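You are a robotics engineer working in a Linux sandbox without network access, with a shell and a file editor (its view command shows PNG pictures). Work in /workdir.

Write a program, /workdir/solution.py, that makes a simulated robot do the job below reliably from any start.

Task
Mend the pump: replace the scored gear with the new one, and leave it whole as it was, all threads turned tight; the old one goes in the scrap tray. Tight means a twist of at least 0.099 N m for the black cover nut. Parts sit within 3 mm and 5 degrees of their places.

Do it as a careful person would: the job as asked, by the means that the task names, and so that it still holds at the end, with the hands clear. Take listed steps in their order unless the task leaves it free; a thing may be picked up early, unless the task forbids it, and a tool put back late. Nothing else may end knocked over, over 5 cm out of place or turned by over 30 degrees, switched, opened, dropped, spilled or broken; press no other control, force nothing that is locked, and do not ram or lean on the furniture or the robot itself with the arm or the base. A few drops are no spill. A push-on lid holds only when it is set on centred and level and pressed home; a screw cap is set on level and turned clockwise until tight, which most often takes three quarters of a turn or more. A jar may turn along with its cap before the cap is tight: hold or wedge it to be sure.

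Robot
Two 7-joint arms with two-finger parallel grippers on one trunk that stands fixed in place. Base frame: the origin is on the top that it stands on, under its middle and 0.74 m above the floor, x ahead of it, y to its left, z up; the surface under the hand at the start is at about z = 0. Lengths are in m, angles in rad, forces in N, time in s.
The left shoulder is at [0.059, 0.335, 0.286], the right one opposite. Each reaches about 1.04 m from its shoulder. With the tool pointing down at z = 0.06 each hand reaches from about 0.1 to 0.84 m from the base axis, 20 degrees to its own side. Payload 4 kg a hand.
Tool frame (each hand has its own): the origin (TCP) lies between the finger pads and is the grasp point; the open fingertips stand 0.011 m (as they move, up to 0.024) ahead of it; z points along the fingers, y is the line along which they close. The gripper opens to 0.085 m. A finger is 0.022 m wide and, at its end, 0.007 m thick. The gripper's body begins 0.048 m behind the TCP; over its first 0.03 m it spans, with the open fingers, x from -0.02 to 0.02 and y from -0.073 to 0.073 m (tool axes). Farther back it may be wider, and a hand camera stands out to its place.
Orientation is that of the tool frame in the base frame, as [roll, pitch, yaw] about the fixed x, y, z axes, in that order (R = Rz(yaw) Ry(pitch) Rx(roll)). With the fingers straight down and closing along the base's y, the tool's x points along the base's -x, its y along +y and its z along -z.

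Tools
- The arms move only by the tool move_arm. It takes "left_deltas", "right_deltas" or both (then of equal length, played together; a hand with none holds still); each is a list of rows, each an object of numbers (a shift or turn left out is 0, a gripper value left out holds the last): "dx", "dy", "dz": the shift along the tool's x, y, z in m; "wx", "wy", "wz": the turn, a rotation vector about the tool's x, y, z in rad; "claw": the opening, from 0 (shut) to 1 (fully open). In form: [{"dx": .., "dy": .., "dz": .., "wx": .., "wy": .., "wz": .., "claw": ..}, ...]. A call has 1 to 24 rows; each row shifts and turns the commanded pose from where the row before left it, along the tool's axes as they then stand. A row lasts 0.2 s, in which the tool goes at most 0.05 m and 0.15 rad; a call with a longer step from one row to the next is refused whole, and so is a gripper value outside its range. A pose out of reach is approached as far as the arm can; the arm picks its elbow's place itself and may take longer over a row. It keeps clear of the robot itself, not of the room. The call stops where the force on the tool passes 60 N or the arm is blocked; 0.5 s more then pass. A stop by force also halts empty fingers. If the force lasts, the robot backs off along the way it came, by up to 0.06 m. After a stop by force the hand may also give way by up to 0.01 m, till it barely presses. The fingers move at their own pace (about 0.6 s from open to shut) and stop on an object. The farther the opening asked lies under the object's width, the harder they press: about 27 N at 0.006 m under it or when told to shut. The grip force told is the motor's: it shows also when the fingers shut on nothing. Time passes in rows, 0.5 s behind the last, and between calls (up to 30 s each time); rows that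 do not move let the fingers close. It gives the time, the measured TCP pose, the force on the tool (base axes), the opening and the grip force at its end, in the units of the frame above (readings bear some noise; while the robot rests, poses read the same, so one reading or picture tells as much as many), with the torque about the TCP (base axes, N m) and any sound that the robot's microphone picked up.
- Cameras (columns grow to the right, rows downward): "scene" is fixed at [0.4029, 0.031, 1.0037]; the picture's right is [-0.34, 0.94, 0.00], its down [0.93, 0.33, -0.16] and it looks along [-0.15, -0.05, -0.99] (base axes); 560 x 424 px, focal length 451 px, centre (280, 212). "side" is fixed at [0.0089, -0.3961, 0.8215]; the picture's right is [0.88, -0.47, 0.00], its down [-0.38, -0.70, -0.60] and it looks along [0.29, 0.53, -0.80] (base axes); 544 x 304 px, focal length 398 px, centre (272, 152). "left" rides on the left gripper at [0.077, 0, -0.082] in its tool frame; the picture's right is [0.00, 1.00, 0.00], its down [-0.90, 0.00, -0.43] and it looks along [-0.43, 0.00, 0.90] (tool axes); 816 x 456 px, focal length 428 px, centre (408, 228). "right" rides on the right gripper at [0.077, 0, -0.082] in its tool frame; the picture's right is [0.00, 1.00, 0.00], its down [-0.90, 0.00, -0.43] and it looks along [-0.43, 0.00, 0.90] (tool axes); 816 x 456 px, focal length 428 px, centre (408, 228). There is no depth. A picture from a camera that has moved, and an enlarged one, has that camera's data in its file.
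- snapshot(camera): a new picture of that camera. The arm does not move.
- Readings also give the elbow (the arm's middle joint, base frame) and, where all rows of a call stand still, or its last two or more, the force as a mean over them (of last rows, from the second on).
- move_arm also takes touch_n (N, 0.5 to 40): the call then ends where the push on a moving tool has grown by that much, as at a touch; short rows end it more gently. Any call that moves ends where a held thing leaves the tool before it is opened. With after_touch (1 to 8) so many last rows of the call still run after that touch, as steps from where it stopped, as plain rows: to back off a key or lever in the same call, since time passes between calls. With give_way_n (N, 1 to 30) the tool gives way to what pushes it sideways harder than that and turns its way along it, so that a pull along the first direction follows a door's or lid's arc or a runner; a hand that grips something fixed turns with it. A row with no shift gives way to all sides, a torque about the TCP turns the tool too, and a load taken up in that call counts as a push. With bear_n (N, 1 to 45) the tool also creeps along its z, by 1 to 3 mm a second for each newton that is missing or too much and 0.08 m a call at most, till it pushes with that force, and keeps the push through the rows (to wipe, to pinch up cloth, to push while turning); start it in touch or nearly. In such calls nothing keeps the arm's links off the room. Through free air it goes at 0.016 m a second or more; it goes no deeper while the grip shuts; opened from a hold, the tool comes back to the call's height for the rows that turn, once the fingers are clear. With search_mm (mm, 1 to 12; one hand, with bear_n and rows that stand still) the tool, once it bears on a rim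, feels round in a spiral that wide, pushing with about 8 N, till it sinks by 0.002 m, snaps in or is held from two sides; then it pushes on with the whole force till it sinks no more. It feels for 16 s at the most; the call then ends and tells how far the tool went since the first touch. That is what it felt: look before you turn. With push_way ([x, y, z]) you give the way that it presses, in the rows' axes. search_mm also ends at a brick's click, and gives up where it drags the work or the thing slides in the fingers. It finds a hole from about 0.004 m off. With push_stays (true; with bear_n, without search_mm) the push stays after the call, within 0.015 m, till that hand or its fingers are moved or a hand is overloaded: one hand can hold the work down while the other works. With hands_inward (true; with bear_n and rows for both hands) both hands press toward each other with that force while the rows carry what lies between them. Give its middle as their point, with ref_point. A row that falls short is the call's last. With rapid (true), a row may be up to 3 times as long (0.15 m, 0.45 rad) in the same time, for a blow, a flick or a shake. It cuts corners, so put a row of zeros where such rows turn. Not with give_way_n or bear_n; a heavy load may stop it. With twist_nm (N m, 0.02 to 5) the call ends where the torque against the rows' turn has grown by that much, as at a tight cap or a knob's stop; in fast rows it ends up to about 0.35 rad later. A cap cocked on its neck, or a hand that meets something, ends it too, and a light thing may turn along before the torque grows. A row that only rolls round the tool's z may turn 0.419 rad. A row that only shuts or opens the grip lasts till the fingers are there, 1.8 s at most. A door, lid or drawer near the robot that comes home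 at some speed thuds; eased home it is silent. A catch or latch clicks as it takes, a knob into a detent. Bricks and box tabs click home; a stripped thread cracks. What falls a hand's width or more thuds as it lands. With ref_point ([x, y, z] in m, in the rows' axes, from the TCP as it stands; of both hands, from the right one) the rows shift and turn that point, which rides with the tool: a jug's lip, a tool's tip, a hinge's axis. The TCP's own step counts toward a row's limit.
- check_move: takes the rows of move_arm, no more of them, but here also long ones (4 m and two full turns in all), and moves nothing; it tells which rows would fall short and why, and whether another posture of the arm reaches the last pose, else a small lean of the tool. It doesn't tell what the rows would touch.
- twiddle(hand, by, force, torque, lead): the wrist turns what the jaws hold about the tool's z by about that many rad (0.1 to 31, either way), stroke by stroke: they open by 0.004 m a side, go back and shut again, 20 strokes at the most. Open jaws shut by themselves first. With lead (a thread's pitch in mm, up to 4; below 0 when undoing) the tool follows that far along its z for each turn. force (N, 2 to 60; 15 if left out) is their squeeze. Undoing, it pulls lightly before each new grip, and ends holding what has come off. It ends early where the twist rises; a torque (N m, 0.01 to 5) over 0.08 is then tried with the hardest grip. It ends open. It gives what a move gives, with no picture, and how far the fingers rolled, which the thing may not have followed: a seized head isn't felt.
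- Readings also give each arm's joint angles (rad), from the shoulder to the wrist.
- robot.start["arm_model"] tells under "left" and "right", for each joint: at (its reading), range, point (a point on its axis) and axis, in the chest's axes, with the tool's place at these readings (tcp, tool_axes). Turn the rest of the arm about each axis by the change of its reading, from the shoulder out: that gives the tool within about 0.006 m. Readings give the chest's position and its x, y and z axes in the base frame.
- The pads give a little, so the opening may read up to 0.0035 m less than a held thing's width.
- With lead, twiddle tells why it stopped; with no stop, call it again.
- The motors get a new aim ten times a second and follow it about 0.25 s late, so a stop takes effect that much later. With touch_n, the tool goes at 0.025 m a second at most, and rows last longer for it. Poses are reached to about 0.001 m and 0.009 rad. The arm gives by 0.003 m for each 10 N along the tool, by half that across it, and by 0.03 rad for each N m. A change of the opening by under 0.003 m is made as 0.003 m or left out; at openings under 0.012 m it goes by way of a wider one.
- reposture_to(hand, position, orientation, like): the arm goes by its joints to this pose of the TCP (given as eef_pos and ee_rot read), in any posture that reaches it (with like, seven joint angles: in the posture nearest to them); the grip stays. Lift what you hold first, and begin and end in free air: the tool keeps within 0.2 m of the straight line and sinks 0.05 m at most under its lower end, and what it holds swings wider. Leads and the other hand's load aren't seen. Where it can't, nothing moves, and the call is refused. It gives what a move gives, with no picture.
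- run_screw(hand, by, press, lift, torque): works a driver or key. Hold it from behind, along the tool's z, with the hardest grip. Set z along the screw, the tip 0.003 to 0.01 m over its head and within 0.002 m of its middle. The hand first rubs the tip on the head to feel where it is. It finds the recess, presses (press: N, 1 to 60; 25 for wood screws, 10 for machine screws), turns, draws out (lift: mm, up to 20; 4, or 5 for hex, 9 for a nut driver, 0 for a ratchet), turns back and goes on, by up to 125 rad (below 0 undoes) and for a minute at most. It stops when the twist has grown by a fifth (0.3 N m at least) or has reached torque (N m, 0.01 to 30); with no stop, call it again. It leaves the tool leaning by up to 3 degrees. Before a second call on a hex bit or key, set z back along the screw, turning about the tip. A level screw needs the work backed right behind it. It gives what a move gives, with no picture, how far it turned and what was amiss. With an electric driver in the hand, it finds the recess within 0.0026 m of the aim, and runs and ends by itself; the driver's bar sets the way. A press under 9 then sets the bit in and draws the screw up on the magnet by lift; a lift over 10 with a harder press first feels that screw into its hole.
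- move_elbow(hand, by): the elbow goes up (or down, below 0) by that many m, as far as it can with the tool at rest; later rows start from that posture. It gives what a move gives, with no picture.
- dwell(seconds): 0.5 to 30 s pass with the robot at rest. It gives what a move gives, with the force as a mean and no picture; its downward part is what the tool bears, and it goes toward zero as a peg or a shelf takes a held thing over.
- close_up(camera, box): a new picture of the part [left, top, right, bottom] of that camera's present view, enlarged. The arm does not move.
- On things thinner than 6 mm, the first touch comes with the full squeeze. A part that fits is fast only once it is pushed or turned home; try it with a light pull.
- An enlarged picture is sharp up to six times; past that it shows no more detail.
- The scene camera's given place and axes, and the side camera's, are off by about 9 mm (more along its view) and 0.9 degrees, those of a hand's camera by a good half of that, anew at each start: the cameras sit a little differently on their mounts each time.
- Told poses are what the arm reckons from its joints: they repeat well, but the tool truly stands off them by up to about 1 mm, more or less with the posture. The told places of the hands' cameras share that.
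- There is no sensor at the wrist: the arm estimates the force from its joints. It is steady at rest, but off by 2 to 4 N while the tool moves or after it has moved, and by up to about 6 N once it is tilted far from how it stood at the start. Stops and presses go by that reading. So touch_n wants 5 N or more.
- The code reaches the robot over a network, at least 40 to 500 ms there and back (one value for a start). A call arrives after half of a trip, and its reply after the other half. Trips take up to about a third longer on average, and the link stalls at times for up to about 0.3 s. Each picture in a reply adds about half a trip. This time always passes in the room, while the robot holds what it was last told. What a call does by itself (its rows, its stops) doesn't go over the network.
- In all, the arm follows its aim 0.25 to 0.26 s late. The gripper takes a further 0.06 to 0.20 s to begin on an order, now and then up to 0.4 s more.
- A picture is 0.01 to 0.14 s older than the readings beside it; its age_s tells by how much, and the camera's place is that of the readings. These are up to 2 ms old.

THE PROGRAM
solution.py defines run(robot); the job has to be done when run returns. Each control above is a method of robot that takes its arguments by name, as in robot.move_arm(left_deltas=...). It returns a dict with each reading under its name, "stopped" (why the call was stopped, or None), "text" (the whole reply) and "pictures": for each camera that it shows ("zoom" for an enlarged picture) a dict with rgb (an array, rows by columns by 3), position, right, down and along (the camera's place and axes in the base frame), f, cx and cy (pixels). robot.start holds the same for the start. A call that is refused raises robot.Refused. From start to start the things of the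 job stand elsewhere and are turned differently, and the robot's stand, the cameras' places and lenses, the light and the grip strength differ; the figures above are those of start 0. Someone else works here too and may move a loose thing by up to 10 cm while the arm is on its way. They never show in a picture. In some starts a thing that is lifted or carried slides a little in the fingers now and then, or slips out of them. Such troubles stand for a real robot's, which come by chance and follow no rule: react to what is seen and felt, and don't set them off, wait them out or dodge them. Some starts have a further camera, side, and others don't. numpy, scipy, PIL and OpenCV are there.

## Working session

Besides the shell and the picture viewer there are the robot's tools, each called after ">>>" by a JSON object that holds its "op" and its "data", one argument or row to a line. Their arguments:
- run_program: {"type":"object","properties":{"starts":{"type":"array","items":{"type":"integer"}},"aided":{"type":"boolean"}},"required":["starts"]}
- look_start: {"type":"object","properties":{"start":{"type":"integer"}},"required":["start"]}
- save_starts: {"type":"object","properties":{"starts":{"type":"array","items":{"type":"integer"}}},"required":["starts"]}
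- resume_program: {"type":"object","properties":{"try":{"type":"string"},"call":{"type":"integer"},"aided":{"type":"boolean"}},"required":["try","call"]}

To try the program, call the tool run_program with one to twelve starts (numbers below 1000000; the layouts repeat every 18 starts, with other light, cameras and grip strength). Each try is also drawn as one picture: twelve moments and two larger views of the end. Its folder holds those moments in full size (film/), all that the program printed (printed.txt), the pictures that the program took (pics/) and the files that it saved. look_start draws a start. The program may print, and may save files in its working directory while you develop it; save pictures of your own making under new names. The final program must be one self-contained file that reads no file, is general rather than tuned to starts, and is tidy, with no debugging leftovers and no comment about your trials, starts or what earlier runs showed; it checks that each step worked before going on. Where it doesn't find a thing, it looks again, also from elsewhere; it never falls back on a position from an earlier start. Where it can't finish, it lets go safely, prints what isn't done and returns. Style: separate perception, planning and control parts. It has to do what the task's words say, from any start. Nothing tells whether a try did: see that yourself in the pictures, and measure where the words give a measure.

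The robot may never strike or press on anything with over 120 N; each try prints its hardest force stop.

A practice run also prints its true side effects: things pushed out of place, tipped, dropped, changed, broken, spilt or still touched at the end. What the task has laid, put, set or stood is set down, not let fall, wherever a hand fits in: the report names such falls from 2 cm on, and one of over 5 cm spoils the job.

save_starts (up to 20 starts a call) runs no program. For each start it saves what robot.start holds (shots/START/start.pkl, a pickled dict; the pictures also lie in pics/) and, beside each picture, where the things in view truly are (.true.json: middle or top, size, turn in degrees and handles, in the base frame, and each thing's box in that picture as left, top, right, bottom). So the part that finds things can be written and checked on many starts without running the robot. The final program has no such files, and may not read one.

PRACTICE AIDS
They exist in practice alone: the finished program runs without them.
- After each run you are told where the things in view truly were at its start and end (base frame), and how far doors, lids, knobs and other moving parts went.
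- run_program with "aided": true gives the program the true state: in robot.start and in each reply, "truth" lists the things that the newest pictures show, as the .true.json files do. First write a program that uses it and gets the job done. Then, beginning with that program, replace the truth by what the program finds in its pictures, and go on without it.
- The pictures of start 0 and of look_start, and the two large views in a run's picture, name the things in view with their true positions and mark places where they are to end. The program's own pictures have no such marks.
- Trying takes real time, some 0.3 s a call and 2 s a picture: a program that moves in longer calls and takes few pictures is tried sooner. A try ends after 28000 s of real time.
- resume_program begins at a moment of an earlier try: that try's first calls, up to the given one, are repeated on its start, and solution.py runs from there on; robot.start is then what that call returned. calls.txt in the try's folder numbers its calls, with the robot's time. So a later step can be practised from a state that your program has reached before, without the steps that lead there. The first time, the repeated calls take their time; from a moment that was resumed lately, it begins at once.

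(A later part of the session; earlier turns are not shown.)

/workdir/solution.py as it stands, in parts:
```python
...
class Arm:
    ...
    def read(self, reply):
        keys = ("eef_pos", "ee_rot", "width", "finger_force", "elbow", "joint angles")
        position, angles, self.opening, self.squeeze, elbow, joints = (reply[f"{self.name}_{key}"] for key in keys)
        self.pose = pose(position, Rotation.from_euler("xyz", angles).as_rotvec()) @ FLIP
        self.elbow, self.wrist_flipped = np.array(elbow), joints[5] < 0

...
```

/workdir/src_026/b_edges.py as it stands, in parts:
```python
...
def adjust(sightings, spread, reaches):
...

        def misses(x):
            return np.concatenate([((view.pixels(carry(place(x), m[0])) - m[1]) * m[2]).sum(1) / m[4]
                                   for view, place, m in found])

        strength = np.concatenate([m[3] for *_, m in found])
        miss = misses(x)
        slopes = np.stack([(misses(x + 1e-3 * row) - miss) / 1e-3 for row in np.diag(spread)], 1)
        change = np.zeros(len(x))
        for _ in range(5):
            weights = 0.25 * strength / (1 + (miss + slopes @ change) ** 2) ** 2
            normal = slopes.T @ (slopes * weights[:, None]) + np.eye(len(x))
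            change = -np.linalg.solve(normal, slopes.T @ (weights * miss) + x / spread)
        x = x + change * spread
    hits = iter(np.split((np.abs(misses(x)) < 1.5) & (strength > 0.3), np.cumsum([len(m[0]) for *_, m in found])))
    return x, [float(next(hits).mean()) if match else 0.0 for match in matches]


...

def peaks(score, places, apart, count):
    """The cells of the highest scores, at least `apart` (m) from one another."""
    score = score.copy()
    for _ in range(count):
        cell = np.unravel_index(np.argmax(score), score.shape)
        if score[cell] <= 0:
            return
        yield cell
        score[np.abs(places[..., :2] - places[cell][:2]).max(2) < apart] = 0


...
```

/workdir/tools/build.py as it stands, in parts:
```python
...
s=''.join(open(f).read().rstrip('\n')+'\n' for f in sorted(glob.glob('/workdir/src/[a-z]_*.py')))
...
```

```bash
cd /workdir && cat src/c_models.py; cat tools/build.py
```

```text
# ======================================================================================
# Perception: the parts' shapes (mm)
# ======================================================================================
# The pump's frame lies on the bench under its middle, with y toward the single stud.

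STUDS = ((0, 51), (-38, -43), (38, -43))
DRIVE, IDLER = (0, -21), (0, 11)
POCKET_FLOOR, BODY_TOP, COVER_TOP, THREAD_TOP, STUD_TOP, PUMP_TOP = 44.0, 68.0, 76.25, 83.85, 88.3, 106.0
BOARD_TOP, PLATE_TOP, TRAY_FLOOR, TRAY_RIM = 14.0, 20.7, 4.0, 30.0
TOOTH, FLAT, PITCH = 36 * DEG, 60 * DEG, 1.25


def in_pump(centre, height):
    return pose(np.array([*centre, height]) * MM)


def rounded_box(half_x, half_y, radius):
    return hull(*(ring(a * (half_x - radius), b * (half_y - radius), radius, 24) for a in (1, -1) for b in (1, -1)))


def housing_outline():
    return hull(*(ring(*stud, 11.05, 48) for stud in STUDS), ring(*DRIVE, 33.1, 24), ring(*IDLER, 33.1, 24))


def add_cover(shape, foot):
    shape.block(housing_outline(), foot, foot + COVER_TOP - BODY_TOP, ("top", "foot"))
    shape.block(hull(ring(*DRIVE, 13), ring(*IDLER, 13)), foot, foot + 24, ())
    shape.block(ring(*DRIVE, 9.2), foot + 24, foot + 25.5, ("top",))
    shape.block(ring(*IDLER, 10), foot + 24, foot + 27.2, ("top",))


def add_shaft(shape, centre, foot, top):
    shape.block(ring(*centre, 6.5), foot, top - 1.55)
    shape.block(ring(*centre, 5), top - 1.55, top, ("top",))


@functools.cache
def pump_shape(covered):
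    shape = Shape(100, 2, face=COVER_TOP if covered else BODY_TOP)
    shape.block(rounded_box(62.1, 80.1, 6.4), BOARD_TOP, PLATE_TOP, ("top",))
    for x, y in ((50.1, 68.1), (-50.1, 68.1), (50.1, -68.1), (-50.1, -68.1)):
        shape.block(ring(x, y, 7.15), 24, 24.8, ("top",))
        shape.block(ring(x, y, 5), 24.8, 29, ())
    shape.block(rounded_box(60, 11, 1) + (0, -5), 24, 60, ())
    shape.block(housing_outline(), 24, BODY_TOP, ("sides",) if covered else ("sides", "top"))
    if covered:
        add_cover(shape, BODY_TOP)
    else:
        for centre in (DRIVE, IDLER):
            shape.hole(ring(*centre, 20.6), POCKET_FLOOR, BODY_TOP)
        shape.drop(lambda x, y, z: (np.abs(x) < 21) & (np.abs(y + 5) < 9))
    add_shaft(shape, DRIVE, BODY_TOP + (25.5 if covered else 0), PUMP_TOP)
    for stud in STUDS:
        shape.block(ring(*stud, 7 if covered else 4), BODY_TOP, THREAD_TOP, () if covered else ("sides",))
        shape.block(ring(*stud, 2.6), THREAD_TOP, STUD_TOP, ("top",))
    return shape


@functools.cache
def cover_shape():
    shape = Shape(70, 1.5, face=COVER_TOP - BODY_TOP)
    add_cover(shape, 0)
    for stud in STUDS:
        shape.hole(ring(*stud, 4.43), 0, COVER_TOP - BODY_TOP)
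    shape.hole(ring(*DRIVE, 7.1), 0, 25.5)
    return shape


def teeth(flank):
    """A gear's outline from one flank's (radius, half width) points; a tooth points along x."""
    tooth = np.concatenate([np.array(flank) * (1, -1), flank[::-1]])
    return np.concatenate([tooth @ upright((0, 0, 0), k * TOOTH)[:2, :2].T for k in range(10)])


@functools.cache
def gear_shape(sunk=False, top=46.0):
    """A gear; of one that is sunk in the pump only the top and the shaft show."""
    shape = Shape(22, 0.9, face=24, period=TOOTH, tilts=(0.0, 90 * DEG, 120 * DEG))
    flanks = () if sunk else ("foot", "sides")
    shape.block(teeth([(11.6, 2.6), (14.3, 2.5), (17, 1.8), (19.2, 0.8)]), 1.3, 22.5, flanks)
    shape.block(teeth([(11.6, 1.45), (15, 1.33), (18.2, 0.75)]), 0, 24, ("top", "foot"))
    add_shaft(shape, (0, 0), 24, top)
    return shape


@functools.cache
def nut_shape():
    """A flange nut; two of its corners lie on x."""
    shape = Shape(10, 0.5, face=11.05, period=FLAT, tilts=(0.0, 90 * DEG, math.pi))
    shape.block(ring(0, 0, 7.84), 0, 0.6, ("foot",))
    shape.block(ring(0, 0, 7.5, 6), 2, 10.23)
    shape.block(ring(0, 0, 6.8, 6), 10.23, 11.05, ("top",))
    shape.hole(ring(0, 0, 4.15), 0, 11.05, ("top", "foot"))
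    return shape


@functools.cache
def tray_shape():
    shape = Shape(100, 4, face=TRAY_RIM, period=math.pi)
    shape.block(rounded_box(59.5, 79.5, 10), 0, TRAY_RIM, ("top",))
    shape.hole(rounded_box(54, 74, 8), TRAY_FLOOR, TRAY_RIM, ())
    return shape


@functools.cache
def pad_shape():
    """A finger pad: y runs along the finger and is 0 at its tip, z is 0 on the gripping face."""
    shape = Shape(40, 0.8, maskable=False)
    outline = hull(ring(6.07, -4.93, 4.93, 32), ring(-6.07, -4.93, 4.93, 32), np.array([[11, -37.62], [-11, -37.62]]))
    shape.block(outline, -6.63, -1.58, ("foot", "sides"))
    shape.block(outline, -1.58, 0, ("foot", "top"))
    shape.drop(lambda x, y, z: (y < -37.61) & (np.abs(x) < 10.99))
    return shape


def fingertip(opening):
    """How far the fingertips stand ahead of the grasp point; their linkage swings on an arc."""
    return math.sqrt(0.05715 ** 2 - (opening / 2 - 0.0056) ** 2) - 0.03268


def pad_pose(opening, side):
    """Where the pad on one side (0 or 1) stands in the hand's frame."""
    first = pose((0, -opening / 2 - 0.12 * MM, -fingertip(opening)), -X * math.pi / 2)
    return upright((0, 0, 0), side * math.pi) @ first


def finger_boxes(opening):
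    """The corners of boxes (hand's frame) that together enclose both fingers."""
    face, tip = opening / 2 / MM, -fingertip(opening) / MM
    boxes = (((-11, 11.3), (face - 0.1, face + 7.2), (tip + 1, tip + 38)),
             ((-8, 8), (face, face + 16), (tip + 6, tip + 38)),
             ((-14, 14), (face + 2, face + 40), (tip + 38, 60)))
    return [np.array([(x, side * y, z) for x in xs for y in ys for z in zs]) * MM
            for xs, ys, zs in boxes for side in (1, -1)]


@functools.cache
def hand_points(opening):
    """Points (hand's frame) all through the fingers, the gripper's body, the camera and the wrist."""
    boxes = [(box.min(0), box.max(0), 5 * MM) for box in finger_boxes(opening + 3 * MM)]
    for sides in (((-20, 20), (-73, 73), (48, 78)), ((-60, 45), (-45, 45), (78, 150)),
                  ((40, 100), (-18, 18), (72, 125)), ((-45, 85), (-48, 48), (135, 250))):
        boxes.append((*np.transpose(sides) * MM, 10 * MM))
    return np.concatenate([(low + high) / 2 + grid((high - low) / 2, step) for low, high, step in boxes])


@dataclass(frozen=True)
class Grip:
    """How a part is held: where the fingertips go (own frame), its width there and the jaws' opening round it.

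    The hand may stand at any of `yaws` to the part and at any of `leans`, the earlier the better.
    """
    tips: tuple
    width: float
    opening: float
    yaws: tuple = (0.0, math.pi)
    leans: tuple = (0.0,)
    round: bool = False

    def leaning(self, lean):
        """The pose of a hand that leans so far toward its camera, with its fingertips down to the origin's height."""
        hinge = (4.93 + 6.07 * (math.cos(lean) + abs(math.sin(lean)))) * MM
        return pose(hinge * Z, lean * Y) @ pose((fingertip(self.width) - 11 * MM) * Z)


NUT_GRIP = Grip((0, 0, 2.6 * MM), 13 * MM, 20 * MM, tuple(np.arange(6) * FLAT))
COVER_GRIP = Grip((0, -5 * MM, 10.5 * MM), 26 * MM, 40 * MM, (90 * DEG, -90 * DEG))
GEAR_GRIP = Grip((0, 0, 27.5 * MM), 13 * MM, 22 * MM, tuple(np.arange(40) * 9 * DEG),
                 tuple(np.array([0, 15, -15, 30, -30]) * DEG), round=True)
MOST_LEAN = 40 * DEG

# A part that has fallen over is held across its body, with the hand leaning so that it can roll it upright.
ROLL_LEANS = tuple(np.array([25, -35, 12, -20, 0]) * DEG)
FALLEN_NUT_GRIP = Grip((0, 0, 5 * MM), 14.3 * MM, 22 * MM, leans=ROLL_LEANS)
FALLEN_GEAR_GRIP = Grip((0, 0, 12 * MM), 37.5 * MM, 50 * MM, leans=ROLL_LEANS)
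"""build.py final | dev [resume=RUN:STEP] [until=N] [only=a,b] [extra=file]"""
import sys,glob,base64,pickle
s=''.join(open(f).read().rstrip('\n')+'\n' for f in sorted(glob.glob('/workdir/src/[a-z]_*.py')))
if sys.argv[1]=='dev':
    o=dict(a.split('=') for a in sys.argv[2:]);opt=''
    if 'resume' in o:
        r,k=o['resume'].split(':');b=open(f'/workdir/runs/{r}/state{k}.pkl','rb').read();opt+='RESUME = %r\n'%base64.b64encode(b);print('resume call',pickle.loads(b)['call'])
    if 'until' in o: opt+='UNTIL = %s\n'%o['until']
    if 'only' in o: opt+='ONLY = [%s]\n'%o['only']
    s+=open('/workdir/tools/devtail.py').read().replace('#OPTIONS',opt)
    if 'extra' in o: s+=open(o['extra']).read()
open('/workdir/solution.py','w').write(s);compile(s,'solution.py','exec');print(len(s.split('\n')),'lines')
```

```bash
cd /workdir && python - <<'E'
p='src/b_edges.py';s=open(p).read()
for a,b in (("        change = np.zeros(len(x))\n","        update = np.zeros(len(x))\n"),("(miss + slopes @ change)","(miss + slopes @ update)"),
 ("            change = -np.linalg.solve","            update = -np.linalg.solve"),("x = x + change * spread","x = x + update * spread"),
 ("def peaks(score, places, apart, count):","def peaks(score, places, gap, count):"),("at least `apart` (m) from one another","at least `gap` (m) from one another"),(".max(2) < apart] = 0",".max(2) < gap] = 0")):
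    assert s.count(a)==1,a; s=s.replace(a,b)
open(p,'w').write(s)
E
python tools/build.py final && awk 'length>120' solution.py | wc -l && (python -m pyflakes solution.py 2>&1 | head -3); grep -nE "open\(|pickle|truth|os\.|sys\.|start [0-9]|trial|TODO" solution.py; cd tools && python t31.py | tail -2; cd .. && rm -rf src_027 && cp -r src src_027 && md5sum solution.py
```

```text
1871 lines
0
python3.13: No module named pyflakes
026_start110 ['= 0.03s', '= 0.03s', '= 0.07s', '= 0.03s']
026_start111 ['= 0.03s', '= 0.03s', '= 0.06s', '= 0.03s']
55f6a5618863e2f5e6c84b7e37255370  solution.py
```

>>> {"op": "run_program", "data": {
  "starts": [112,113,114,115,116,117,118,119,120,121,122,123]
}}

```text
start 112: the program ran to its end; ended at 1210 s after 536 calls; force stops 0; side effects: none; picture: runs/027_start112/film.png
truly, at the start (base frame, m): drive gear middle [0.294, -0.039, 0.075], turned -72.0 degrees; new gear middle [0.2, 0.168, 0.037], turned 67.0 degrees; gear cover middle [0.294, -0.015, 0.082], turned -90.0 degrees; black cover nut middle [0.294, 0.033, 0.082], turned -90.0 degrees; black cover nut middle [0.256, -0.061, 0.082], turned -90.0 degrees; black cover nut middle [0.332, -0.061, 0.082], turned -90.0 degrees; scrap tray top [0.297, -0.247, 0.004], turned -116.0 degrees; gear pump leaflet middle [0.599, 0.037, 0.133], turned -90.0 degrees; gear board middle [0.296, 0.175, 0.007], turned -90.0 degrees; gear pump body middle [0.294, -0.018, 0.051], turned -90.0 degrees; blue work t-shirt middle [0.265, -0.494, 0.039], its own corners (two of the hem, then the upper outer ends) [[0.145, -0.437, 0.002], [0.22, -0.47, 0.002], [0.245, -0.56, 0.001], [0.197, -0.366, 0.001]], the middle of its top edge [0.384, -0.515, 0.002], 14%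 lying open; scrap tray middle [0.297, -0.247, 0.015], turned -116.0 degrees; oil pump board middle [0.294, -0.018, 0.011], turned -90.0 degrees; folded work t-shirt middle [0.516, 0.434, 0.029], turned -89.0 degrees; folded work t-shirt middle [0.508, 0.432, 0.009], turned -91.0 degrees
truly, at the end (base frame, m): drive gear middle [0.295, -0.039, 0.075], turned -72.0 degrees; new gear middle [0.295, -0.006, 0.067], turned 54.0 degrees; gear cover middle [0.295, -0.014, 0.082], turned -90.0 degrees; black cover nut middle [0.295, 0.033, 0.082], turned 140.0 degrees; black cover nut middle [0.257, -0.061, 0.082], turned -160.0 degrees; black cover nut middle [0.333, -0.061, 0.082], turned 137.0 degrees; scored gear middle [0.297, -0.248, 0.027], turned -80.0 degrees; scrap tray top [0.297, -0.247, 0.004], turned -116.0 degrees; folded work t-shirt middle [0.516, 0.434, 0.029], turned -89.0 degrees; folded work t-shirt middle [0.508, 0.432, 0.009], turned -91.0 degrees; blue work t-shirt middle [0.265, -0.494, 0.039], its own corners (two of the hem, then the upper outer ends) [[0.145, -0.437, 0.002], [0.22, -0.47, 0.002], [0.245, -0.56, 0.001], [0.197, -0.366, 0.001]], the middle of its top edge [0.384, -0.515, 0.002], 14% lying open
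The first nut is tight: it stands firm against 0.158 N m.
The second nut is tight: it stands firm against 0.158 N m.
The third nut is tight: it stands firm against 0.158 N m.
The pump is mended.

start 113: the program ran to its end; ended at 453 s after 248 calls; force stops 0; side effects: none; picture: runs/027_start113/film.png
truly, at the start (base frame, m): drive gear middle [0.223, -0.11, 0.075], turned -72.0 degrees; new gear middle [0.147, 0.151, 0.037], turned 88.0 degrees; gear cover middle [0.223, -0.085, 0.082], turned -90.0 degrees; black cover nut middle [0.223, -0.038, 0.082], turned -90.0 degrees; black cover nut middle [0.185, -0.132, 0.082], turned -90.0 degrees; black cover nut middle [0.261, -0.132, 0.082], turned -90.0 degrees; scrap tray top [0.265, -0.312, 0.004], turned -118.0 degrees; gear pump leaflet middle [0.528, -0.034, 0.133], turned -90.0 degrees; blue work t-shirt middle [0.194, -0.564, 0.039], its own corners (two of the hem, then the upper outer ends) [[0.075, -0.508, 0.002], [0.15, -0.541, 0.002], [0.175, -0.63, 0.001], [0.126, -0.436, 0.001]], the middle of its top edge [0.313, -0.586, 0.002], 14% lying open; scrap tray middle [0.265, -0.312, 0.015], turned -118.0 degrees; gear pump body middle [0.223, -0.089, 0.051], turned -90.0 degrees; oil pump board middle [0.223, -0.089, 0.011], turned -90.0 degrees
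truly, at the end (base frame, m): drive gear middle [0.223, -0.11, 0.075], turned -72.0 degrees; new gear middle [0.147, 0.151, 0.037], turned 88.0 degrees; gear cover middle [0.223, -0.086, 0.082], turned -90.0 degrees; black cover nut middle [0.432, -0.272, 0.007], turned 52.0 degrees; black cover nut middle [0.185, -0.132, 0.082], turned -90.0 degrees; black cover nut middle [0.261, -0.132, 0.082], turned -90.0 degrees; scrap tray top [0.265, -0.312, 0.004], turned -118.0 degrees; folded work t-shirt middle [0.445, 0.363, 0.029], turned -89.0 degrees; folded work t-shirt middle [0.438, 0.361, 0.009], turned -91.0 degrees
Setback: the first nut has left the fingers.
Setback: the first nut is not where it was.
Setback: the first nut can't be got at.
Setback: the first nut can't be got at.
Setback: the first nut can't be got at.
Setback: the first nut can't be got at.
Setback: the first nut can't be got at.
Setback: the first nut can't be got at.
Setback: the first nut can't be got at.
Setback: the first nut can't be got at.
Setback: the first nut can't be got at.
Setback: the first nut can't be got at.
Stopped: the first nut can't be got at. Not done: taking off the first nut, taking off the second nut, taking off the third nut, taking off the cover, scrapping the scored gear, fitting the new gear, putting the cover back, putting the first nut back, putting the second nut back, putting the third nut back, tightening the first nut, tightening the second nut, tightening the third nut, checking the work.

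start 114: the program ran to its end; ended at 1333 s after 542 calls; force stops 0; side effects: none; picture: runs/027_start114/film.png
truly, at the start (base frame, m): drive gear middle [0.294, -0.039, 0.075], turned -72.0 degrees; new gear middle [0.242, 0.163, 0.037], turned 38.0 degrees; gear cover middle [0.294, -0.015, 0.082], turned -90.0 degrees; black cover nut middle [0.294, 0.033, 0.082], turned -90.0 degrees; black cover nut middle [0.256, -0.061, 0.082], turned -90.0 degrees; black cover nut middle [0.332, -0.061, 0.082], turned -90.0 degrees; scrap tray top [0.277, -0.211, 0.004], turned -84.0 degrees; gear pump body middle [0.294, -0.018, 0.051], turned -90.0 degrees; gear pump leaflet middle [0.599, 0.037, 0.133], turned -90.0 degrees; gear board middle [0.296, 0.175, 0.007], turned -90.0 degrees; oil pump board middle [0.294, -0.018, 0.011], turned -90.0 degrees; scrap tray middle [0.277, -0.211, 0.015], turned -84.0 degrees
truly, at the end (base frame, m): drive gear middle [0.293, -0.04, 0.075], turned -72.0 degrees; new gear middle [0.293, -0.008, 0.067], turned 18.0 degrees; gear cover middle [0.293, -0.016, 0.082], turned -90.0 degrees; black cover nut middle [0.293, 0.032, 0.082], turned 140.0 degrees; black cover nut middle [0.255, -0.062, 0.082], turned 141.0 degrees; black cover nut middle [0.331, -0.062, 0.082], turned 136.0 degrees; scored gear middle [0.278, -0.212, 0.027], turned -83.0 degrees; scrap tray top [0.277, -0.211, 0.004], turned -84.0 degrees; folded work t-shirt middle [0.516, 0.434, 0.029], turned -89.0 degrees; blue work t-shirt middle [0.265, -0.494, 0.039], its own corners (two of the hem, then the upper outer ends) [[0.145, -0.437, 0.002], [0.22, -0.47, 0.002], [0.245, -0.56, 0.001], [0.197, -0.366, 0.001]], the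 middle of its top edge [0.384, -0.515, 0.002], 14% lying open; folded work t-shirt middle [0.508, 0.432, 0.009], turned -91.0 degrees
The first nut is tight: it stands firm against 0.158 N m.
The second nut is tight: it stands firm against 0.158 N m.
The third nut is tight: it stands firm against 0.158 N m.
The pump is mended.

start 115: the program ran to its end; ended at 1161 s after 564 calls; force stops 0; side effects: none; picture: runs/027_start115/film.png
truly, at the start (base frame, m): drive gear middle [0.223, -0.11, 0.075], turned -72.0 degrees; new gear middle [0.147, 0.12, 0.037], turned 152.0 degrees; gear cover middle [0.223, -0.085, 0.082], turned -90.0 degrees; black cover nut middle [0.223, -0.038, 0.082], turned -90.0 degrees; black cover nut middle [0.185, -0.132, 0.082], turned -90.0 degrees; black cover nut middle [0.261, -0.132, 0.082], turned -90.0 degrees; scrap tray top [0.245, -0.275, 0.004], turned -87.0 degrees; gear pump leaflet middle [0.528, -0.034, 0.133], turned -90.0 degrees; crane release valve middle [0.826, -0.206, 0.18], turned to 0.0 degrees (shut 0.0, open 90.0); blue work t-shirt middle [0.194, -0.564, 0.039], its own corners (two of the hem, then the upper outer ends) [[0.075, -0.508, 0.002], [0.15, -0.541, 0.002], [0.175, -0.63, 0.001], [0.126, -0.436, 0.001]], the middle of its top edge [0.313, -0.586, 0.002], 14% lying open; scrap tray middle [0.245, -0.275, 0.015], turned -87.0 degrees; gear pump body middle [0.223, -0.089, 0.051], turned -90.0 degrees; oil pump board middle [0.223, -0.089, 0.011], turned -90.0 degrees
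truly, at the end (base frame, m): drive gear middle [0.223, -0.11, 0.075], turned -72.0 degrees; new gear middle [0.223, -0.078, 0.067], turned 162.0 degrees; gear cover middle [0.223, -0.086, 0.082], turned -90.0 degrees; black cover nut middle [0.223, -0.038, 0.082], turned -159.0 degrees; black cover nut middle [0.185, -0.132, 0.082], turned -98.0 degrees; black cover nut middle [0.261, -0.132, 0.082], turned -163.0 degrees; scored gear middle [0.246, -0.274, 0.027], turned -87.0 degrees; scrap tray top [0.245, -0.275, 0.004], turned -87.0 degrees; folded work t-shirt middle [0.445, 0.363, 0.029], turned -89.0 degrees; folded work t-shirt middle [0.438, 0.361, 0.009], turned -91.0 degrees
truly, parts that move: crane release valve turns from 0 (shut) to 90 (open) degrees: 0 at the start, 0 to 0 on the way, 0 at the end
Setback: the third nut is not where it was.
The first nut is tight: it stands firm against 0.158 N m.
The second nut is tight: it stands firm against 0.158 N m.
The third nut is tight: it stands firm against 0.158 N m.
The pump is mended.

start 116: the program ran to its end; ended at 1087 s after 539 calls; force stops 0; side effects: none; picture: runs/027_start116/film.png
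truly, at the start (base frame, m): drive gear middle [0.294, 0.031, 0.075], turned -72.0 degrees; new gear middle [0.238, 0.276, 0.037], turned -78.0 degrees; gear cover middle [0.294, 0.056, 0.082], turned -90.0 degrees; black cover nut middle [0.294, 0.103, 0.082], turned -90.0 degrees; black cover nut middle [0.256, 0.009, 0.082], turned -90.0 degrees; black cover nut middle [0.332, 0.009, 0.082], turned -90.0 degrees; scrap tray top [0.305, -0.183, 0.004], turned -53.0 degrees; gear pump leaflet middle [0.599, 0.108, 0.133], turned -90.0 degrees; scrap tray middle [0.305, -0.183, 0.015], turned -53.0 degrees; gear pump body middle [0.294, 0.052, 0.051], turned -90.0 degrees; gear board middle [0.296, 0.245, 0.007], turned -90.0 degrees; crane pump handle middle [0.822, -0.14, 0.374], turned to -0.0 degrees (shut 0.0, open 40.0); oil pump board middle [0.294, 0.052, 0.011], turned -90.0 degrees; blue work t-shirt middle [0.265, -0.423, 0.039], its own corners (two of the hem, then the upper outer ends) [[0.145, -0.367, 0.002], [0.22, -0.399, 0.002], [0.245, -0.489, 0.001], [0.197, -0.295, 0.001]], the middle of its top edge [0.384, -0.445, 0.002], 14% lying open
truly, at the end (base frame, m): drive gear middle [0.293, 0.033, 0.075], turned -72.0 degrees; new gear middle [0.293, 0.065, 0.067], turned -91.0 degrees; gear cover middle [0.293, 0.058, 0.082], turned -90.0 degrees; black cover nut middle [0.293, 0.105, 0.082], turned 138.0 degrees; black cover nut middle [0.255, 0.011, 0.082], turned 137.0 degrees; black cover nut middle [0.331, 0.011, 0.082], turned 139.0 degrees; scored gear middle [0.305, -0.184, 0.027], turned -89.0 degrees; scrap tray top [0.305, -0.183, 0.004], turned -53.0 degrees; blue work t-shirt middle [0.265, -0.423, 0.039], its own corners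 (two of the hem, then the upper outer ends) [[0.145, -0.367, 0.002], [0.22, -0.399, 0.002], [0.245, -0.489, 0.001], [0.197, -0.295, 0.001]], the middle of its top edge [0.384, -0.445, 0.002], 14% lying open; folded work t-shirt middle [0.516, 0.505, 0.029], turned -89.0 degrees
truly, parts that move: crane pump handle turns from 0 (shut) to 40 (open) degrees: -0 at the start, -0 to -0 on the way, -0 at the end
The first nut is tight: it stands firm against 0.158 N m.
The second nut is tight: it stands firm against 0.158 N m.
The third nut is tight: it stands firm against 0.158 N m.
The pump is mended.

start 117: the program ran to its end; ended at 444 s after 252 calls; force stops 0; side effects: none; picture: runs/027_start117/film.png
truly, at the start (base frame, m): drive gear middle [0.294, 0.031, 0.075], turned -72.0 degrees; new gear middle [0.201, 0.216, 0.037], turned -170.0 degrees; gear cover middle [0.294, 0.056, 0.082], turned -90.0 degrees; black cover nut middle [0.294, 0.103, 0.082], turned -90.0 degrees; black cover nut middle [0.256, 0.009, 0.082], turned -90.0 degrees; black cover nut middle [0.332, 0.009, 0.082], turned -90.0 degrees; scrap tray top [0.31, -0.158, 0.004], turned -83.0 degrees; gear pump leaflet middle [0.601, 0.11, 0.133], turned -89.0 degrees; gear board middle [0.29, 0.243, 0.007], turned -87.0 degrees; folded work t-shirt middle [0.516, 0.505, 0.029], turned -89.0 degrees; gear pump body middle [0.294, 0.052, 0.051], turned -90.0 degrees; scrap tray middle [0.31, -0.158, 0.015], turned -83.0 degrees; folded work t-shirt middle [0.508, 0.503, 0.009], turned -91.0 degrees; oil pump board middle [0.294, 0.052, 0.011], turned -90.0 degrees
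truly, at the end (base frame, m): drive gear middle [0.294, 0.032, 0.075], turned -72.0 degrees; new gear middle [0.201, 0.216, 0.037], turned -170.0 degrees; gear cover middle [0.294, 0.057, 0.082], turned -90.0 degrees; black cover nut middle [0.414, -0.047, 0.006], turned 30.0 degrees; black cover nut middle [0.221, -0.051, 0.006], turned 69.0 degrees; black cover nut middle [0.332, 0.01, 0.082], turned -90.0 degrees; scrap tray top [0.31, -0.158, 0.004], turned -83.0 degrees; blue work t-shirt middle [0.265, -0.423, 0.039], its own corners (two of the hem, then the upper outer ends) [[0.145, -0.367, 0.002], [0.22, -0.399, 0.002], [0.245, -0.489, 0.001], [0.197, -0.295, 0.001]], the middle of its top edge [0.384, -0.445, 0.002], 14% lying open; folded work t-shirt middle [0.516, 0.505, 0.029], turned -89.0 degrees
Setback: the second nut has left the fingers.
Setback: the fingers met something on their way to the second nut.
Setback: the fingers met something on their way to the second nut.
Setback: the fingers met something on their way to the second nut.
Setback: the fingers met something on their way to the second nut.
Setback: the fingers met something on their way to the second nut.
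Setback: the fingers met something on their way to the second nut.
Setback: the fingers met something on their way to the second nut.
Setback: the fingers met something on their way to the second nut.
Setback: the fingers met something on their way to the second nut.
Setback: the fingers met something on their way to the second nut.
Setback: the fingers met something on their way to the second nut.
Stopped: the fingers met something on their way to the second nut. Not done: taking off the second nut, taking off the third nut, taking off the cover, scrapping the scored gear, fitting the new gear, putting the cover back, putting the first nut back, putting the second nut back, putting the third nut back, tightening the first nut, tightening the second nut, tightening the third nut, checking the work.

start 118: the program ran to its end; ended at 1093 s after 539 calls; force stops 0; side effects: none; picture: runs/027_start118/film.png
truly, at the start (base frame, m): drive gear middle [0.294, -0.039, 0.075], turned -72.0 degrees; new gear middle [0.239, 0.145, 0.037], turned -49.0 degrees; gear cover middle [0.294, -0.015, 0.082], turned -90.0 degrees; black cover nut middle [0.294, 0.033, 0.082], turned -90.0 degrees; black cover nut middle [0.256, -0.061, 0.082], turned -90.0 degrees; black cover nut middle [0.332, -0.061, 0.082], turned -90.0 degrees; scrap tray top [0.315, -0.231, 0.004], turned -82.0 degrees; gear pump leaflet middle [0.599, 0.037, 0.133], turned -90.0 degrees; scrap tray middle [0.315, -0.231, 0.015], turned -82.0 degrees; blue work t-shirt middle [0.264, -0.494, 0.039], its own corners (two of the hem, then the upper outer ends) [[0.145, -0.437, 0.002], [0.22, -0.47, 0.002], [0.245, -0.56, 0.001], [0.197, -0.366, 0.001]], the middle of its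 top edge [0.384, -0.516, 0.002], 14% lying open; gear board middle [0.29, 0.172, 0.007], turned -85.0 degrees; gear pump body middle [0.294, -0.018, 0.051], turned -90.0 degrees; oil pump board middle [0.294, -0.018, 0.011], turned -90.0 degrees; folded work t-shirt middle [0.516, 0.434, 0.029], turned -89.0 degrees; crane pump handle middle [0.822, -0.211, 0.374], turned to -0.0 degrees (shut 0.0, open 40.0); folded work t-shirt middle [0.508, 0.432, 0.009], turned -91.0 degrees
truly, at the end (base frame, m): drive gear middle [0.294, -0.04, 0.075], turned -72.0 degrees; new gear middle [0.295, -0.008, 0.067], turned -90.0 degrees; gear cover middle [0.295, -0.016, 0.082], turned -90.0 degrees; black cover nut middle [0.294, 0.032, 0.082], turned 140.0 degrees; black cover nut middle [0.257, -0.062, 0.082], turned 140.0 degrees; black cover nut middle [0.333, -0.062, 0.082], turned 140.0 degrees; scored gear middle [0.316, -0.232, 0.027], turned -81.0 degrees; scrap tray top [0.315, -0.231, 0.004], turned -82.0 degrees; folded work t-shirt middle [0.516, 0.434, 0.029], turned -89.0 degrees; folded work t-shirt middle [0.508, 0.432, 0.009], turned -91.0 degrees; blue work t-shirt middle [0.264, -0.494, 0.039], its own corners (two of the hem, then the upper outer ends) [[0.145, -0.437, 0.002], [0.22, -0.47, 0.002], [0.245, -0.56, 0.001], [0.197, -0.366, 0.001]], the middle of its top edge [0.384, -0.516, 0.002], 14% lying open; crane pump handle middle [0.822, -0.211, 0.374], turned to -0.0 degrees (shut 0.0, open 40.0)
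truly, parts that move: crane pump handle turns from 0 (shut) to 40 (open) degrees: -0 at the start, -0 to -0 on the way, -0 at the end
The first nut is tight: it stands firm against 0.158 N m.
The second nut is tight: it stands firm against 0.158 N m.
The third nut is tight: it stands firm against 0.158 N m.
The pump is mended.

start 119: the program ran to its end; ended at 1116 s after 536 calls; force stops 0; side effects: none; picture: runs/027_start119/film.png
truly, at the start (base frame, m): drive gear middle [0.223, -0.11, 0.075], turned -72.0 degrees; new gear middle [0.153, 0.145, 0.037], turned 159.0 degrees; gear cover middle [0.223, -0.085, 0.082], turned -90.0 degrees; black cover nut middle [0.223, -0.038, 0.082], turned -90.0 degrees; black cover nut middle [0.185, -0.132, 0.082], turned -90.0 degrees; black cover nut middle [0.261, -0.132, 0.082], turned -90.0 degrees; scrap tray top [0.279, -0.312, 0.004], turned -56.0 degrees; gear pump leaflet middle [0.528, -0.034, 0.133], turned -90.0 degrees; crane pump handle middle [0.751, -0.281, 0.374], turned to -0.0 degrees (shut 0.0, open 40.0); crane release valve middle [0.826, -0.206, 0.18], turned to 0.0 degrees (shut 0.0, open 90.0); blue work t-shirt middle [0.194, -0.564, 0.039], its own corners (two of the hem, then the upper outer ends) [[0.075, -0.508, 0.002], [0.15, -0.541, 0.002], [0.175, -0.63, 0.001], [0.126, -0.436, 0.001]], the middle of its top edge [0.313, -0.586, 0.002], 14% lying open; gear pump body middle [0.223, -0.089, 0.051], turned -90.0 degrees; scrap tray middle [0.279, -0.312, 0.015], turned -56.0 degrees; oil pump board middle [0.223, -0.089, 0.011], turned -90.0 degrees; gear board middle [0.226, 0.104, 0.007], turned -90.0 degrees
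truly, at the end (base frame, m): drive gear middle [0.222, -0.11, 0.075], turned -72.0 degrees; gear cover middle [0.222, -0.086, 0.082], turned -90.0 degrees; black cover nut middle [0.222, -0.038, 0.082], turned -161.0 degrees; black cover nut middle [0.184, -0.132, 0.082], turned 176.0 degrees; black cover nut middle [0.26, -0.132, 0.082], turned 20.0 degrees; scored gear middle [0.28, -0.314, 0.027], turned -93.0 degrees; scrap tray top [0.279, -0.312, 0.004], turned -56.0 degrees; folded work t-shirt middle [0.445, 0.363, 0.029], turned -89.0 degrees; crane pump handle middle [0.751, -0.281, 0.374], turned to -0.0 degrees (shut 0.0, open 40.0); folded work t-shirt middle [0.438, 0.361, 0.009], turned -91.0 degrees
truly, parts that move: crane pump handle turns from 0 (shut) to 40 (open) degrees: -0 at the start, -0 to -0 on the way, -0 at the end; crane release valve turns from 0 (shut) to 90 (open) degrees: 0 at the start, 0 to 0 on the way, 0 at the end
The first nut is tight: it stands firm against 0.158 N m.
The second nut is tight: it stands firm against 0.158 N m.
The third nut is tight: it stands firm against 0.158 N m.
The pump is mended.

start 120: the program ran to its end; ended at 1199 s after 600 calls; force stops 0; side effects: none; picture: runs/027_start120/film.png
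truly, at the start (base frame, m): drive gear middle [0.294, 0.031, 0.075], turned -72.0 degrees; new gear middle [0.229, 0.235, 0.037], turned -164.0 degrees; gear cover middle [0.294, 0.056, 0.082], turned -90.0 degrees; black cover nut middle [0.294, 0.103, 0.082], turned -90.0 degrees; black cover nut middle [0.256, 0.009, 0.082], turned -90.0 degrees; black cover nut middle [0.332, 0.009, 0.082], turned -90.0 degrees; scrap tray top [0.314, -0.147, 0.004], turned -79.0 degrees; gear pump leaflet middle [0.599, 0.108, 0.133], turned -90.0 degrees; gear board middle [0.296, 0.245, 0.007], turned -90.0 degrees; gear pump body middle [0.294, 0.052, 0.051], turned -90.0 degrees; oil pump board middle [0.294, 0.052, 0.011], turned -90.0 degrees; scrap tray middle [0.314, -0.147, 0.015], turned -79.0 degrees; folded work t-shirt middle [0.516, 0.505, 0.029], turned -89.0 degrees
truly, at the end (base frame, m): drive gear middle [0.295, 0.03, 0.075], turned -72.0 degrees; new gear middle [0.295, 0.063, 0.067], turned -162.0 degrees; gear cover middle [0.295, 0.055, 0.082], turned -90.0 degrees; black cover nut middle [0.295, 0.103, 0.082], turned 140.0 degrees; black cover nut middle [0.257, 0.008, 0.082], turned 142.0 degrees; black cover nut middle [0.333, 0.009, 0.082], turned 140.0 degrees; scored gear middle [0.315, -0.148, 0.027], turned -78.0 degrees; scrap tray top [0.314, -0.147, 0.004], turned -79.0 degrees; blue work t-shirt middle [0.265, -0.423, 0.039], its own corners (two of the hem, then the upper outer ends) [[0.145, -0.367, 0.002], [0.22, -0.399, 0.002], [0.245, -0.489, 0.001], [0.197, -0.295, 0.001]], the middle of its top edge [0.384, -0.445, 0.002], 14% lying open; folded work t-shirt middle [0.516, 0.505, 0.029], turned -89.0 degrees
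truly, parts that move: crane pump handle turns from 0 (shut) to 40 (open) degrees: -0 at the start, -0 to -0 on the way, -0 at the end
Setback: the first nut has left the fingers.
Setback: the first nut has left the fingers.
Setback: the first nut is not where it was.
The first nut is tight: it stands firm against 0.158 N m.
The second nut is tight: it stands firm against 0.158 N m.
The third nut is tight: it stands firm against 0.158 N m.
The pump is mended.

start 121: the program ran to its end; ended at 1098 s after 535 calls; force stops 0; side effects: none; picture: runs/027_start121/film.png
truly, at the start (base frame, m): drive gear middle [0.294, -0.039, 0.075], turned -72.0 degrees; new gear middle [0.228, 0.188, 0.037], turned -125.0 degrees; gear cover middle [0.294, -0.015, 0.082], turned -90.0 degrees; black cover nut middle [0.294, 0.033, 0.082], turned -90.0 degrees; black cover nut middle [0.256, -0.061, 0.082], turned -90.0 degrees; black cover nut middle [0.332, -0.061, 0.082], turned -90.0 degrees; scrap tray top [0.3, -0.22, 0.004], turned -102.0 degrees; gear pump leaflet middle [0.599, 0.037, 0.133], turned -90.0 degrees; blue work t-shirt middle [0.265, -0.494, 0.039], its own corners (two of the hem, then the upper outer ends) [[0.145, -0.437, 0.002], [0.22, -0.47, 0.002], [0.245, -0.56, 0.001], [0.197, -0.366, 0.001]], the middle of its top edge [0.384, -0.515, 0.002], 14% lying open; crane pump handle middle [0.822, -0.21, 0.374], turned to -0.0 degrees (shut 0.0, open 40.0); scrap tray middle [0.3, -0.22, 0.015], turned -102.0 degrees; gear pump body middle [0.294, -0.018, 0.051], turned -90.0 degrees; oil pump board middle [0.294, -0.018, 0.011], turned -90.0 degrees; gear board middle [0.296, 0.175, 0.007], turned -90.0 degrees; crane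 release valve middle [0.897, -0.136, 0.18], turned to 0.0 degrees (shut 0.0, open 90.0)
truly, at the end (base frame, m): drive gear middle [0.293, -0.038, 0.075], turned -73.0 degrees; new gear middle [0.293, -0.006, 0.067], turned -127.0 degrees; gear cover middle [0.293, -0.013, 0.082], turned -90.0 degrees; black cover nut middle [0.293, 0.034, 0.082], turned 145.0 degrees; black cover nut middle [0.255, -0.06, 0.082], turned -95.0 degrees; black cover nut middle [0.331, -0.06, 0.082], turned 145.0 degrees; scored gear middle [0.3, -0.221, 0.027], turned -102.0 degrees; scrap tray top [0.3, -0.22, 0.004], turned -102.0 degrees; folded work t-shirt middle [0.516, 0.434, 0.029], turned -89.0 degrees; blue work t-shirt middle [0.265, -0.494, 0.039], its own corners (two of the hem, then the upper outer ends) [[0.145, -0.437, 0.002], [0.22, -0.47, 0.002], [0.245, -0.56, 0.001], [0.197, -0.366, 0.001]], the middle of its top edge [0.384, -0.515, 0.002], 14% lying open; folded work t-shirt middle [0.508, 0.432, 0.009], turned -91.0 degrees; crane pump handle middle [0.822, -0.21, 0.374], turned to -0.0 degrees (shut 0.0, open 40.0)
truly, parts that move: crane pump handle turns from 0 (shut) to 40 (open) degrees: -0 at the start, -0 to -0 on the way, -0 at the end; crane release valve turns from 0 (shut) to 90 (open) degrees: 0 at the start, 0 to 0 on the way, 0 at the end
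The first nut is tight: it stands firm against 0.137 N m.
The second nut is tight: it stands firm against 0.137 N m.
The third nut is tight: it stands firm against 0.137 N m.
The pump is mended.

start 122: the program ran to its end; ended at 1230 s after 535 calls; force stops 0; side effects: none; picture: runs/027_start122/film.png
truly, at the start (base frame, m): drive gear middle [0.294, 0.031, 0.075], turned -72.0 degrees; new gear middle [0.227, 0.245, 0.037], turned -129.0 degrees; gear cover middle [0.294, 0.056, 0.082], turned -90.0 degrees; black cover nut middle [0.294, 0.103, 0.082], turned -90.0 degrees; black cover nut middle [0.256, 0.009, 0.082], turned -90.0 degrees; black cover nut middle [0.332, 0.009, 0.082], turned -90.0 degrees; scrap tray top [0.344, -0.15, 0.004], turned -76.0 degrees; gear pump leaflet middle [0.599, 0.108, 0.133], turned -90.0 degrees; gear pump body middle [0.294, 0.052, 0.051], turned -90.0 degrees; gear board middle [0.296, 0.245, 0.007], turned -90.0 degrees; oil pump board middle [0.294, 0.052, 0.011], turned -90.0 degrees; scrap tray middle [0.344, -0.15, 0.015], turned -76.0 degrees; blue work t-shirt middle [0.265, -0.423, 0.039], its own corners (two of the hem, then the upper outer ends) [[0.145, -0.367, 0.002], [0.22, -0.399, 0.002], [0.245, -0.489, 0.001], [0.197, -0.295, 0.001]], the middle of its top edge [0.384, -0.445, 0.002], 14% lying open; folded work t-shirt middle [0.516, 0.505, 0.029], turned -89.0 degrees
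truly, at the end (base frame, m): drive gear middle [0.294, 0.03, 0.075], turned -72.0 degrees; new gear middle [0.293, 0.062, 0.067], turned -126.0 degrees; gear cover middle [0.294, 0.055, 0.082], turned -90.0 degrees; black cover nut middle [0.294, 0.102, 0.082], turned 140.0 degrees; black cover nut middle [0.256, 0.008, 0.082], turned 136.0 degrees; black cover nut middle [0.332, 0.008, 0.082], turned 142.0 degrees; scored gear middle [0.346, -0.152, 0.027], turned -76.0 degrees; scrap tray top [0.344, -0.15, 0.004], turned -76.0 degrees; blue work t-shirt middle [0.265, -0.423, 0.039], its own corners (two of the hem, then the upper outer ends) [[0.145, -0.367, 0.002], [0.22, -0.399, 0.002], [0.245, -0.489, 0.001], [0.197, -0.295, 0.001]], the middle of its top edge [0.384, -0.445, 0.002], 14% lying open; folded work t-shirt middle [0.516, 0.505, 0.029], turned -89.0 degrees
The first nut is tight: it stands firm against 0.158 N m.
The second nut is tight: it stands firm against 0.158 N m.
The third nut is tight: it stands firm against 0.158 N m.
The pump is mended.

start 123: the program ran to its end; ended at 1093 s after 537 calls; force stops 0; side effects: none; picture: runs/027_start123/film.png
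truly, at the start (base frame, m): drive gear middle [0.223, -0.11, 0.075], turned -72.0 degrees; new gear middle [0.127, 0.112, 0.037], turned -21.0 degrees; gear cover middle [0.223, -0.085, 0.082], turned -90.0 degrees; black cover nut middle [0.223, -0.038, 0.082], turned -90.0 degrees; black cover nut middle [0.185, -0.132, 0.082], turned -90.0 degrees; black cover nut middle [0.261, -0.132, 0.082], turned -90.0 degrees; scrap tray top [0.248, -0.276, 0.004], turned -82.0 degrees; gear pump leaflet middle [0.528, -0.034, 0.133], turned -90.0 degrees; crane pump handle middle [0.751, -0.281, 0.374], turned to -0.0 degrees (shut 0.0, open 40.0); gear pump body middle [0.223, -0.089, 0.051], turned -90.0 degrees; blue work t-shirt middle [0.194, -0.564, 0.039], its own corners (two of the hem, then the upper outer ends) [[0.075, -0.508, 0.002], [0.15, -0.541, 0.002], [0.175, -0.63, 0.001], [0.126, -0.436, 0.001]], the middle of its top edge [0.313, -0.586, 0.002], 14% lying open; oil pump board middle [0.223, -0.089, 0.011], turned -90.0 degrees; crane release valve middle [0.826, -0.206, 0.18], turned to 0.0 degrees (shut 0.0, open 90.0); scrap tray middle [0.248, -0.276, 0.015], turned -82.0 degrees
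truly, at the end (base frame, m): drive gear middle [0.222, -0.109, 0.075], turned -73.0 degrees; new gear middle [0.222, -0.077, 0.067], turned -17.0 degrees; gear cover middle [0.222, -0.084, 0.082], turned -90.0 degrees; black cover nut middle [0.222, -0.037, 0.082], turned -160.0 degrees; black cover nut middle [0.184, -0.131, 0.082], turned -100.0 degrees; black cover nut middle [0.26, -0.131, 0.082], turned -159.0 degrees; scored gear middle [0.246, -0.276, 0.027], turned -82.0 degrees; scrap tray top [0.248, -0.276, 0.004], turned -82.0 degrees; crane pump handle middle [0.751, -0.281, 0.374], turned to -0.0 degrees (shut 0.0, open 40.0); folded work t-shirt middle [0.445, 0.363, 0.029], turned -89.0 degrees; folded work t-shirt middle [0.438, 0.361, 0.009], turned -91.0 degrees
truly, parts that move: crane pump handle turns from 0 (shut) to 40 (open) degrees: -0 at the start, -0 to -0 on the way, -0 at the end; crane release valve turns from 0 (shut) to 90 (open) degrees: 0 at the start, 0 to 0 on the way, 0 at the end
The first nut is tight: it stands firm against 0.158 N m.
The second nut is tight: it stands firm against 0.158 N m.
The third nut is tight: it stands firm against 0.158 N m.
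The pump is mended.
```

```bash
cd /workdir
ls runs/027_start113/pics | tr '\n' ' ' | cut -c1-1500; echo; sed -n '95,135p' runs/027_start113/calls.txt | cut -c1-150
```

```text
000_left.json 000_left.png 000_right.json 000_right.png 000_scene.json 000_scene.png 000_side.json 000_side.png 009_right.json 009_right.png 010_zoom.json 010_zoom.png 011_zoom.json 011_zoom.png 014_zoom.json 014_zoom.png 019_left.json 019_left.png 020_zoom.json 020_zoom.png 021_zoom.json 021_zoom.png 023_zoom.json 023_zoom.png 027_left.json 027_left.png 028_zoom.json 028_zoom.png 029_zoom.json 029_zoom.png 030_zoom.json 030_zoom.png 033_left.json 033_left.png 034_zoom.json 034_zoom.png 036_left.json 036_left.png 041_zoom.json 041_zoom.png 042_zoom.json 042_zoom.png 044_zoom.json 044_zoom.png 048_left.json 048_left.png 055_left.json 055_left.png 061_left.json 061_left.png 066_left.json 066_left.png 072_left.json 072_left.png 077_left.json 077_left.png 083_left.json 083_left.png 088_left.json 088_left.png 093_left.json 093_left.png 098_left.json 098_left.png 108_left.json 108_left.png 109_zoom.json 109_zoom.png 110_zoom.json 110_zoom.png 111_zoom.json 111_zoom.png 113_zoom.json 113_zoom.png 114_zoom.json 114_zoom.png 115_zoom.json 115_zoom.png 118_left.json 118_left.png 119_zoom.json 119_zoom.png 120_zoom.json 120_zoom.png 122_left.json 122_left.png 125_zoom.json 125_zoom.png 128_zoom.json 128_zoom.png 132_left.json 132_left.png 133_zoom.json 133_zoom.png 134_zoom.json 134_zoom.png 135_zoom.json 135_zoom.png 137_zoom.json 137_zoom.png 138_zoom.json 138_zoom.png 139_zoom.json 139_zoom.png 141_left.json 141_left.png 142_zoom.json 142_zoom.png 145_left.json 145_left.png 148_left.

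95 200.4 s close_up
96 200.7 s close_up
97 202.1 s move_arm
98 202.2 s snapshot
99 204.0 s move_arm
100 207.0 s move_arm
101 207.1 s close_up
102 209.2 s move_arm
103 209.2 s close_up
104 210.8 s move_arm
105 212.0 s move_arm
106 214.4 s move_arm
107 214.6 s snapshot
108 214.7 s close_up
109 218.8 s close_up
110 222.6 s close_up
111 226.6 s close_up
112 228.3 s close_up
113 229.7 s close_up
114 232.7 s move_arm
115 232.8 s snapshot
116 233.0 s close_up
117 234.6 s move_arm
118 234.7 s snapshot
119 236.5 s move_arm
120 238.3 s move_arm
121 238.4 s snapshot
122 238.6 s close_up
123 242.6 s close_up
124 246.5 s close_up
125 250.3 s close_up
126 251.9 s close_up
127 253.3 s close_up
128 254.8 s close_up
129 257.8 s move_arm
130 257.9 s snapshot
131 258.0 s close_up
132 259.8 s move_arm
133 259.9 s snapshot
134 261.8 s move_arm
135 263.4 s move_arm
```

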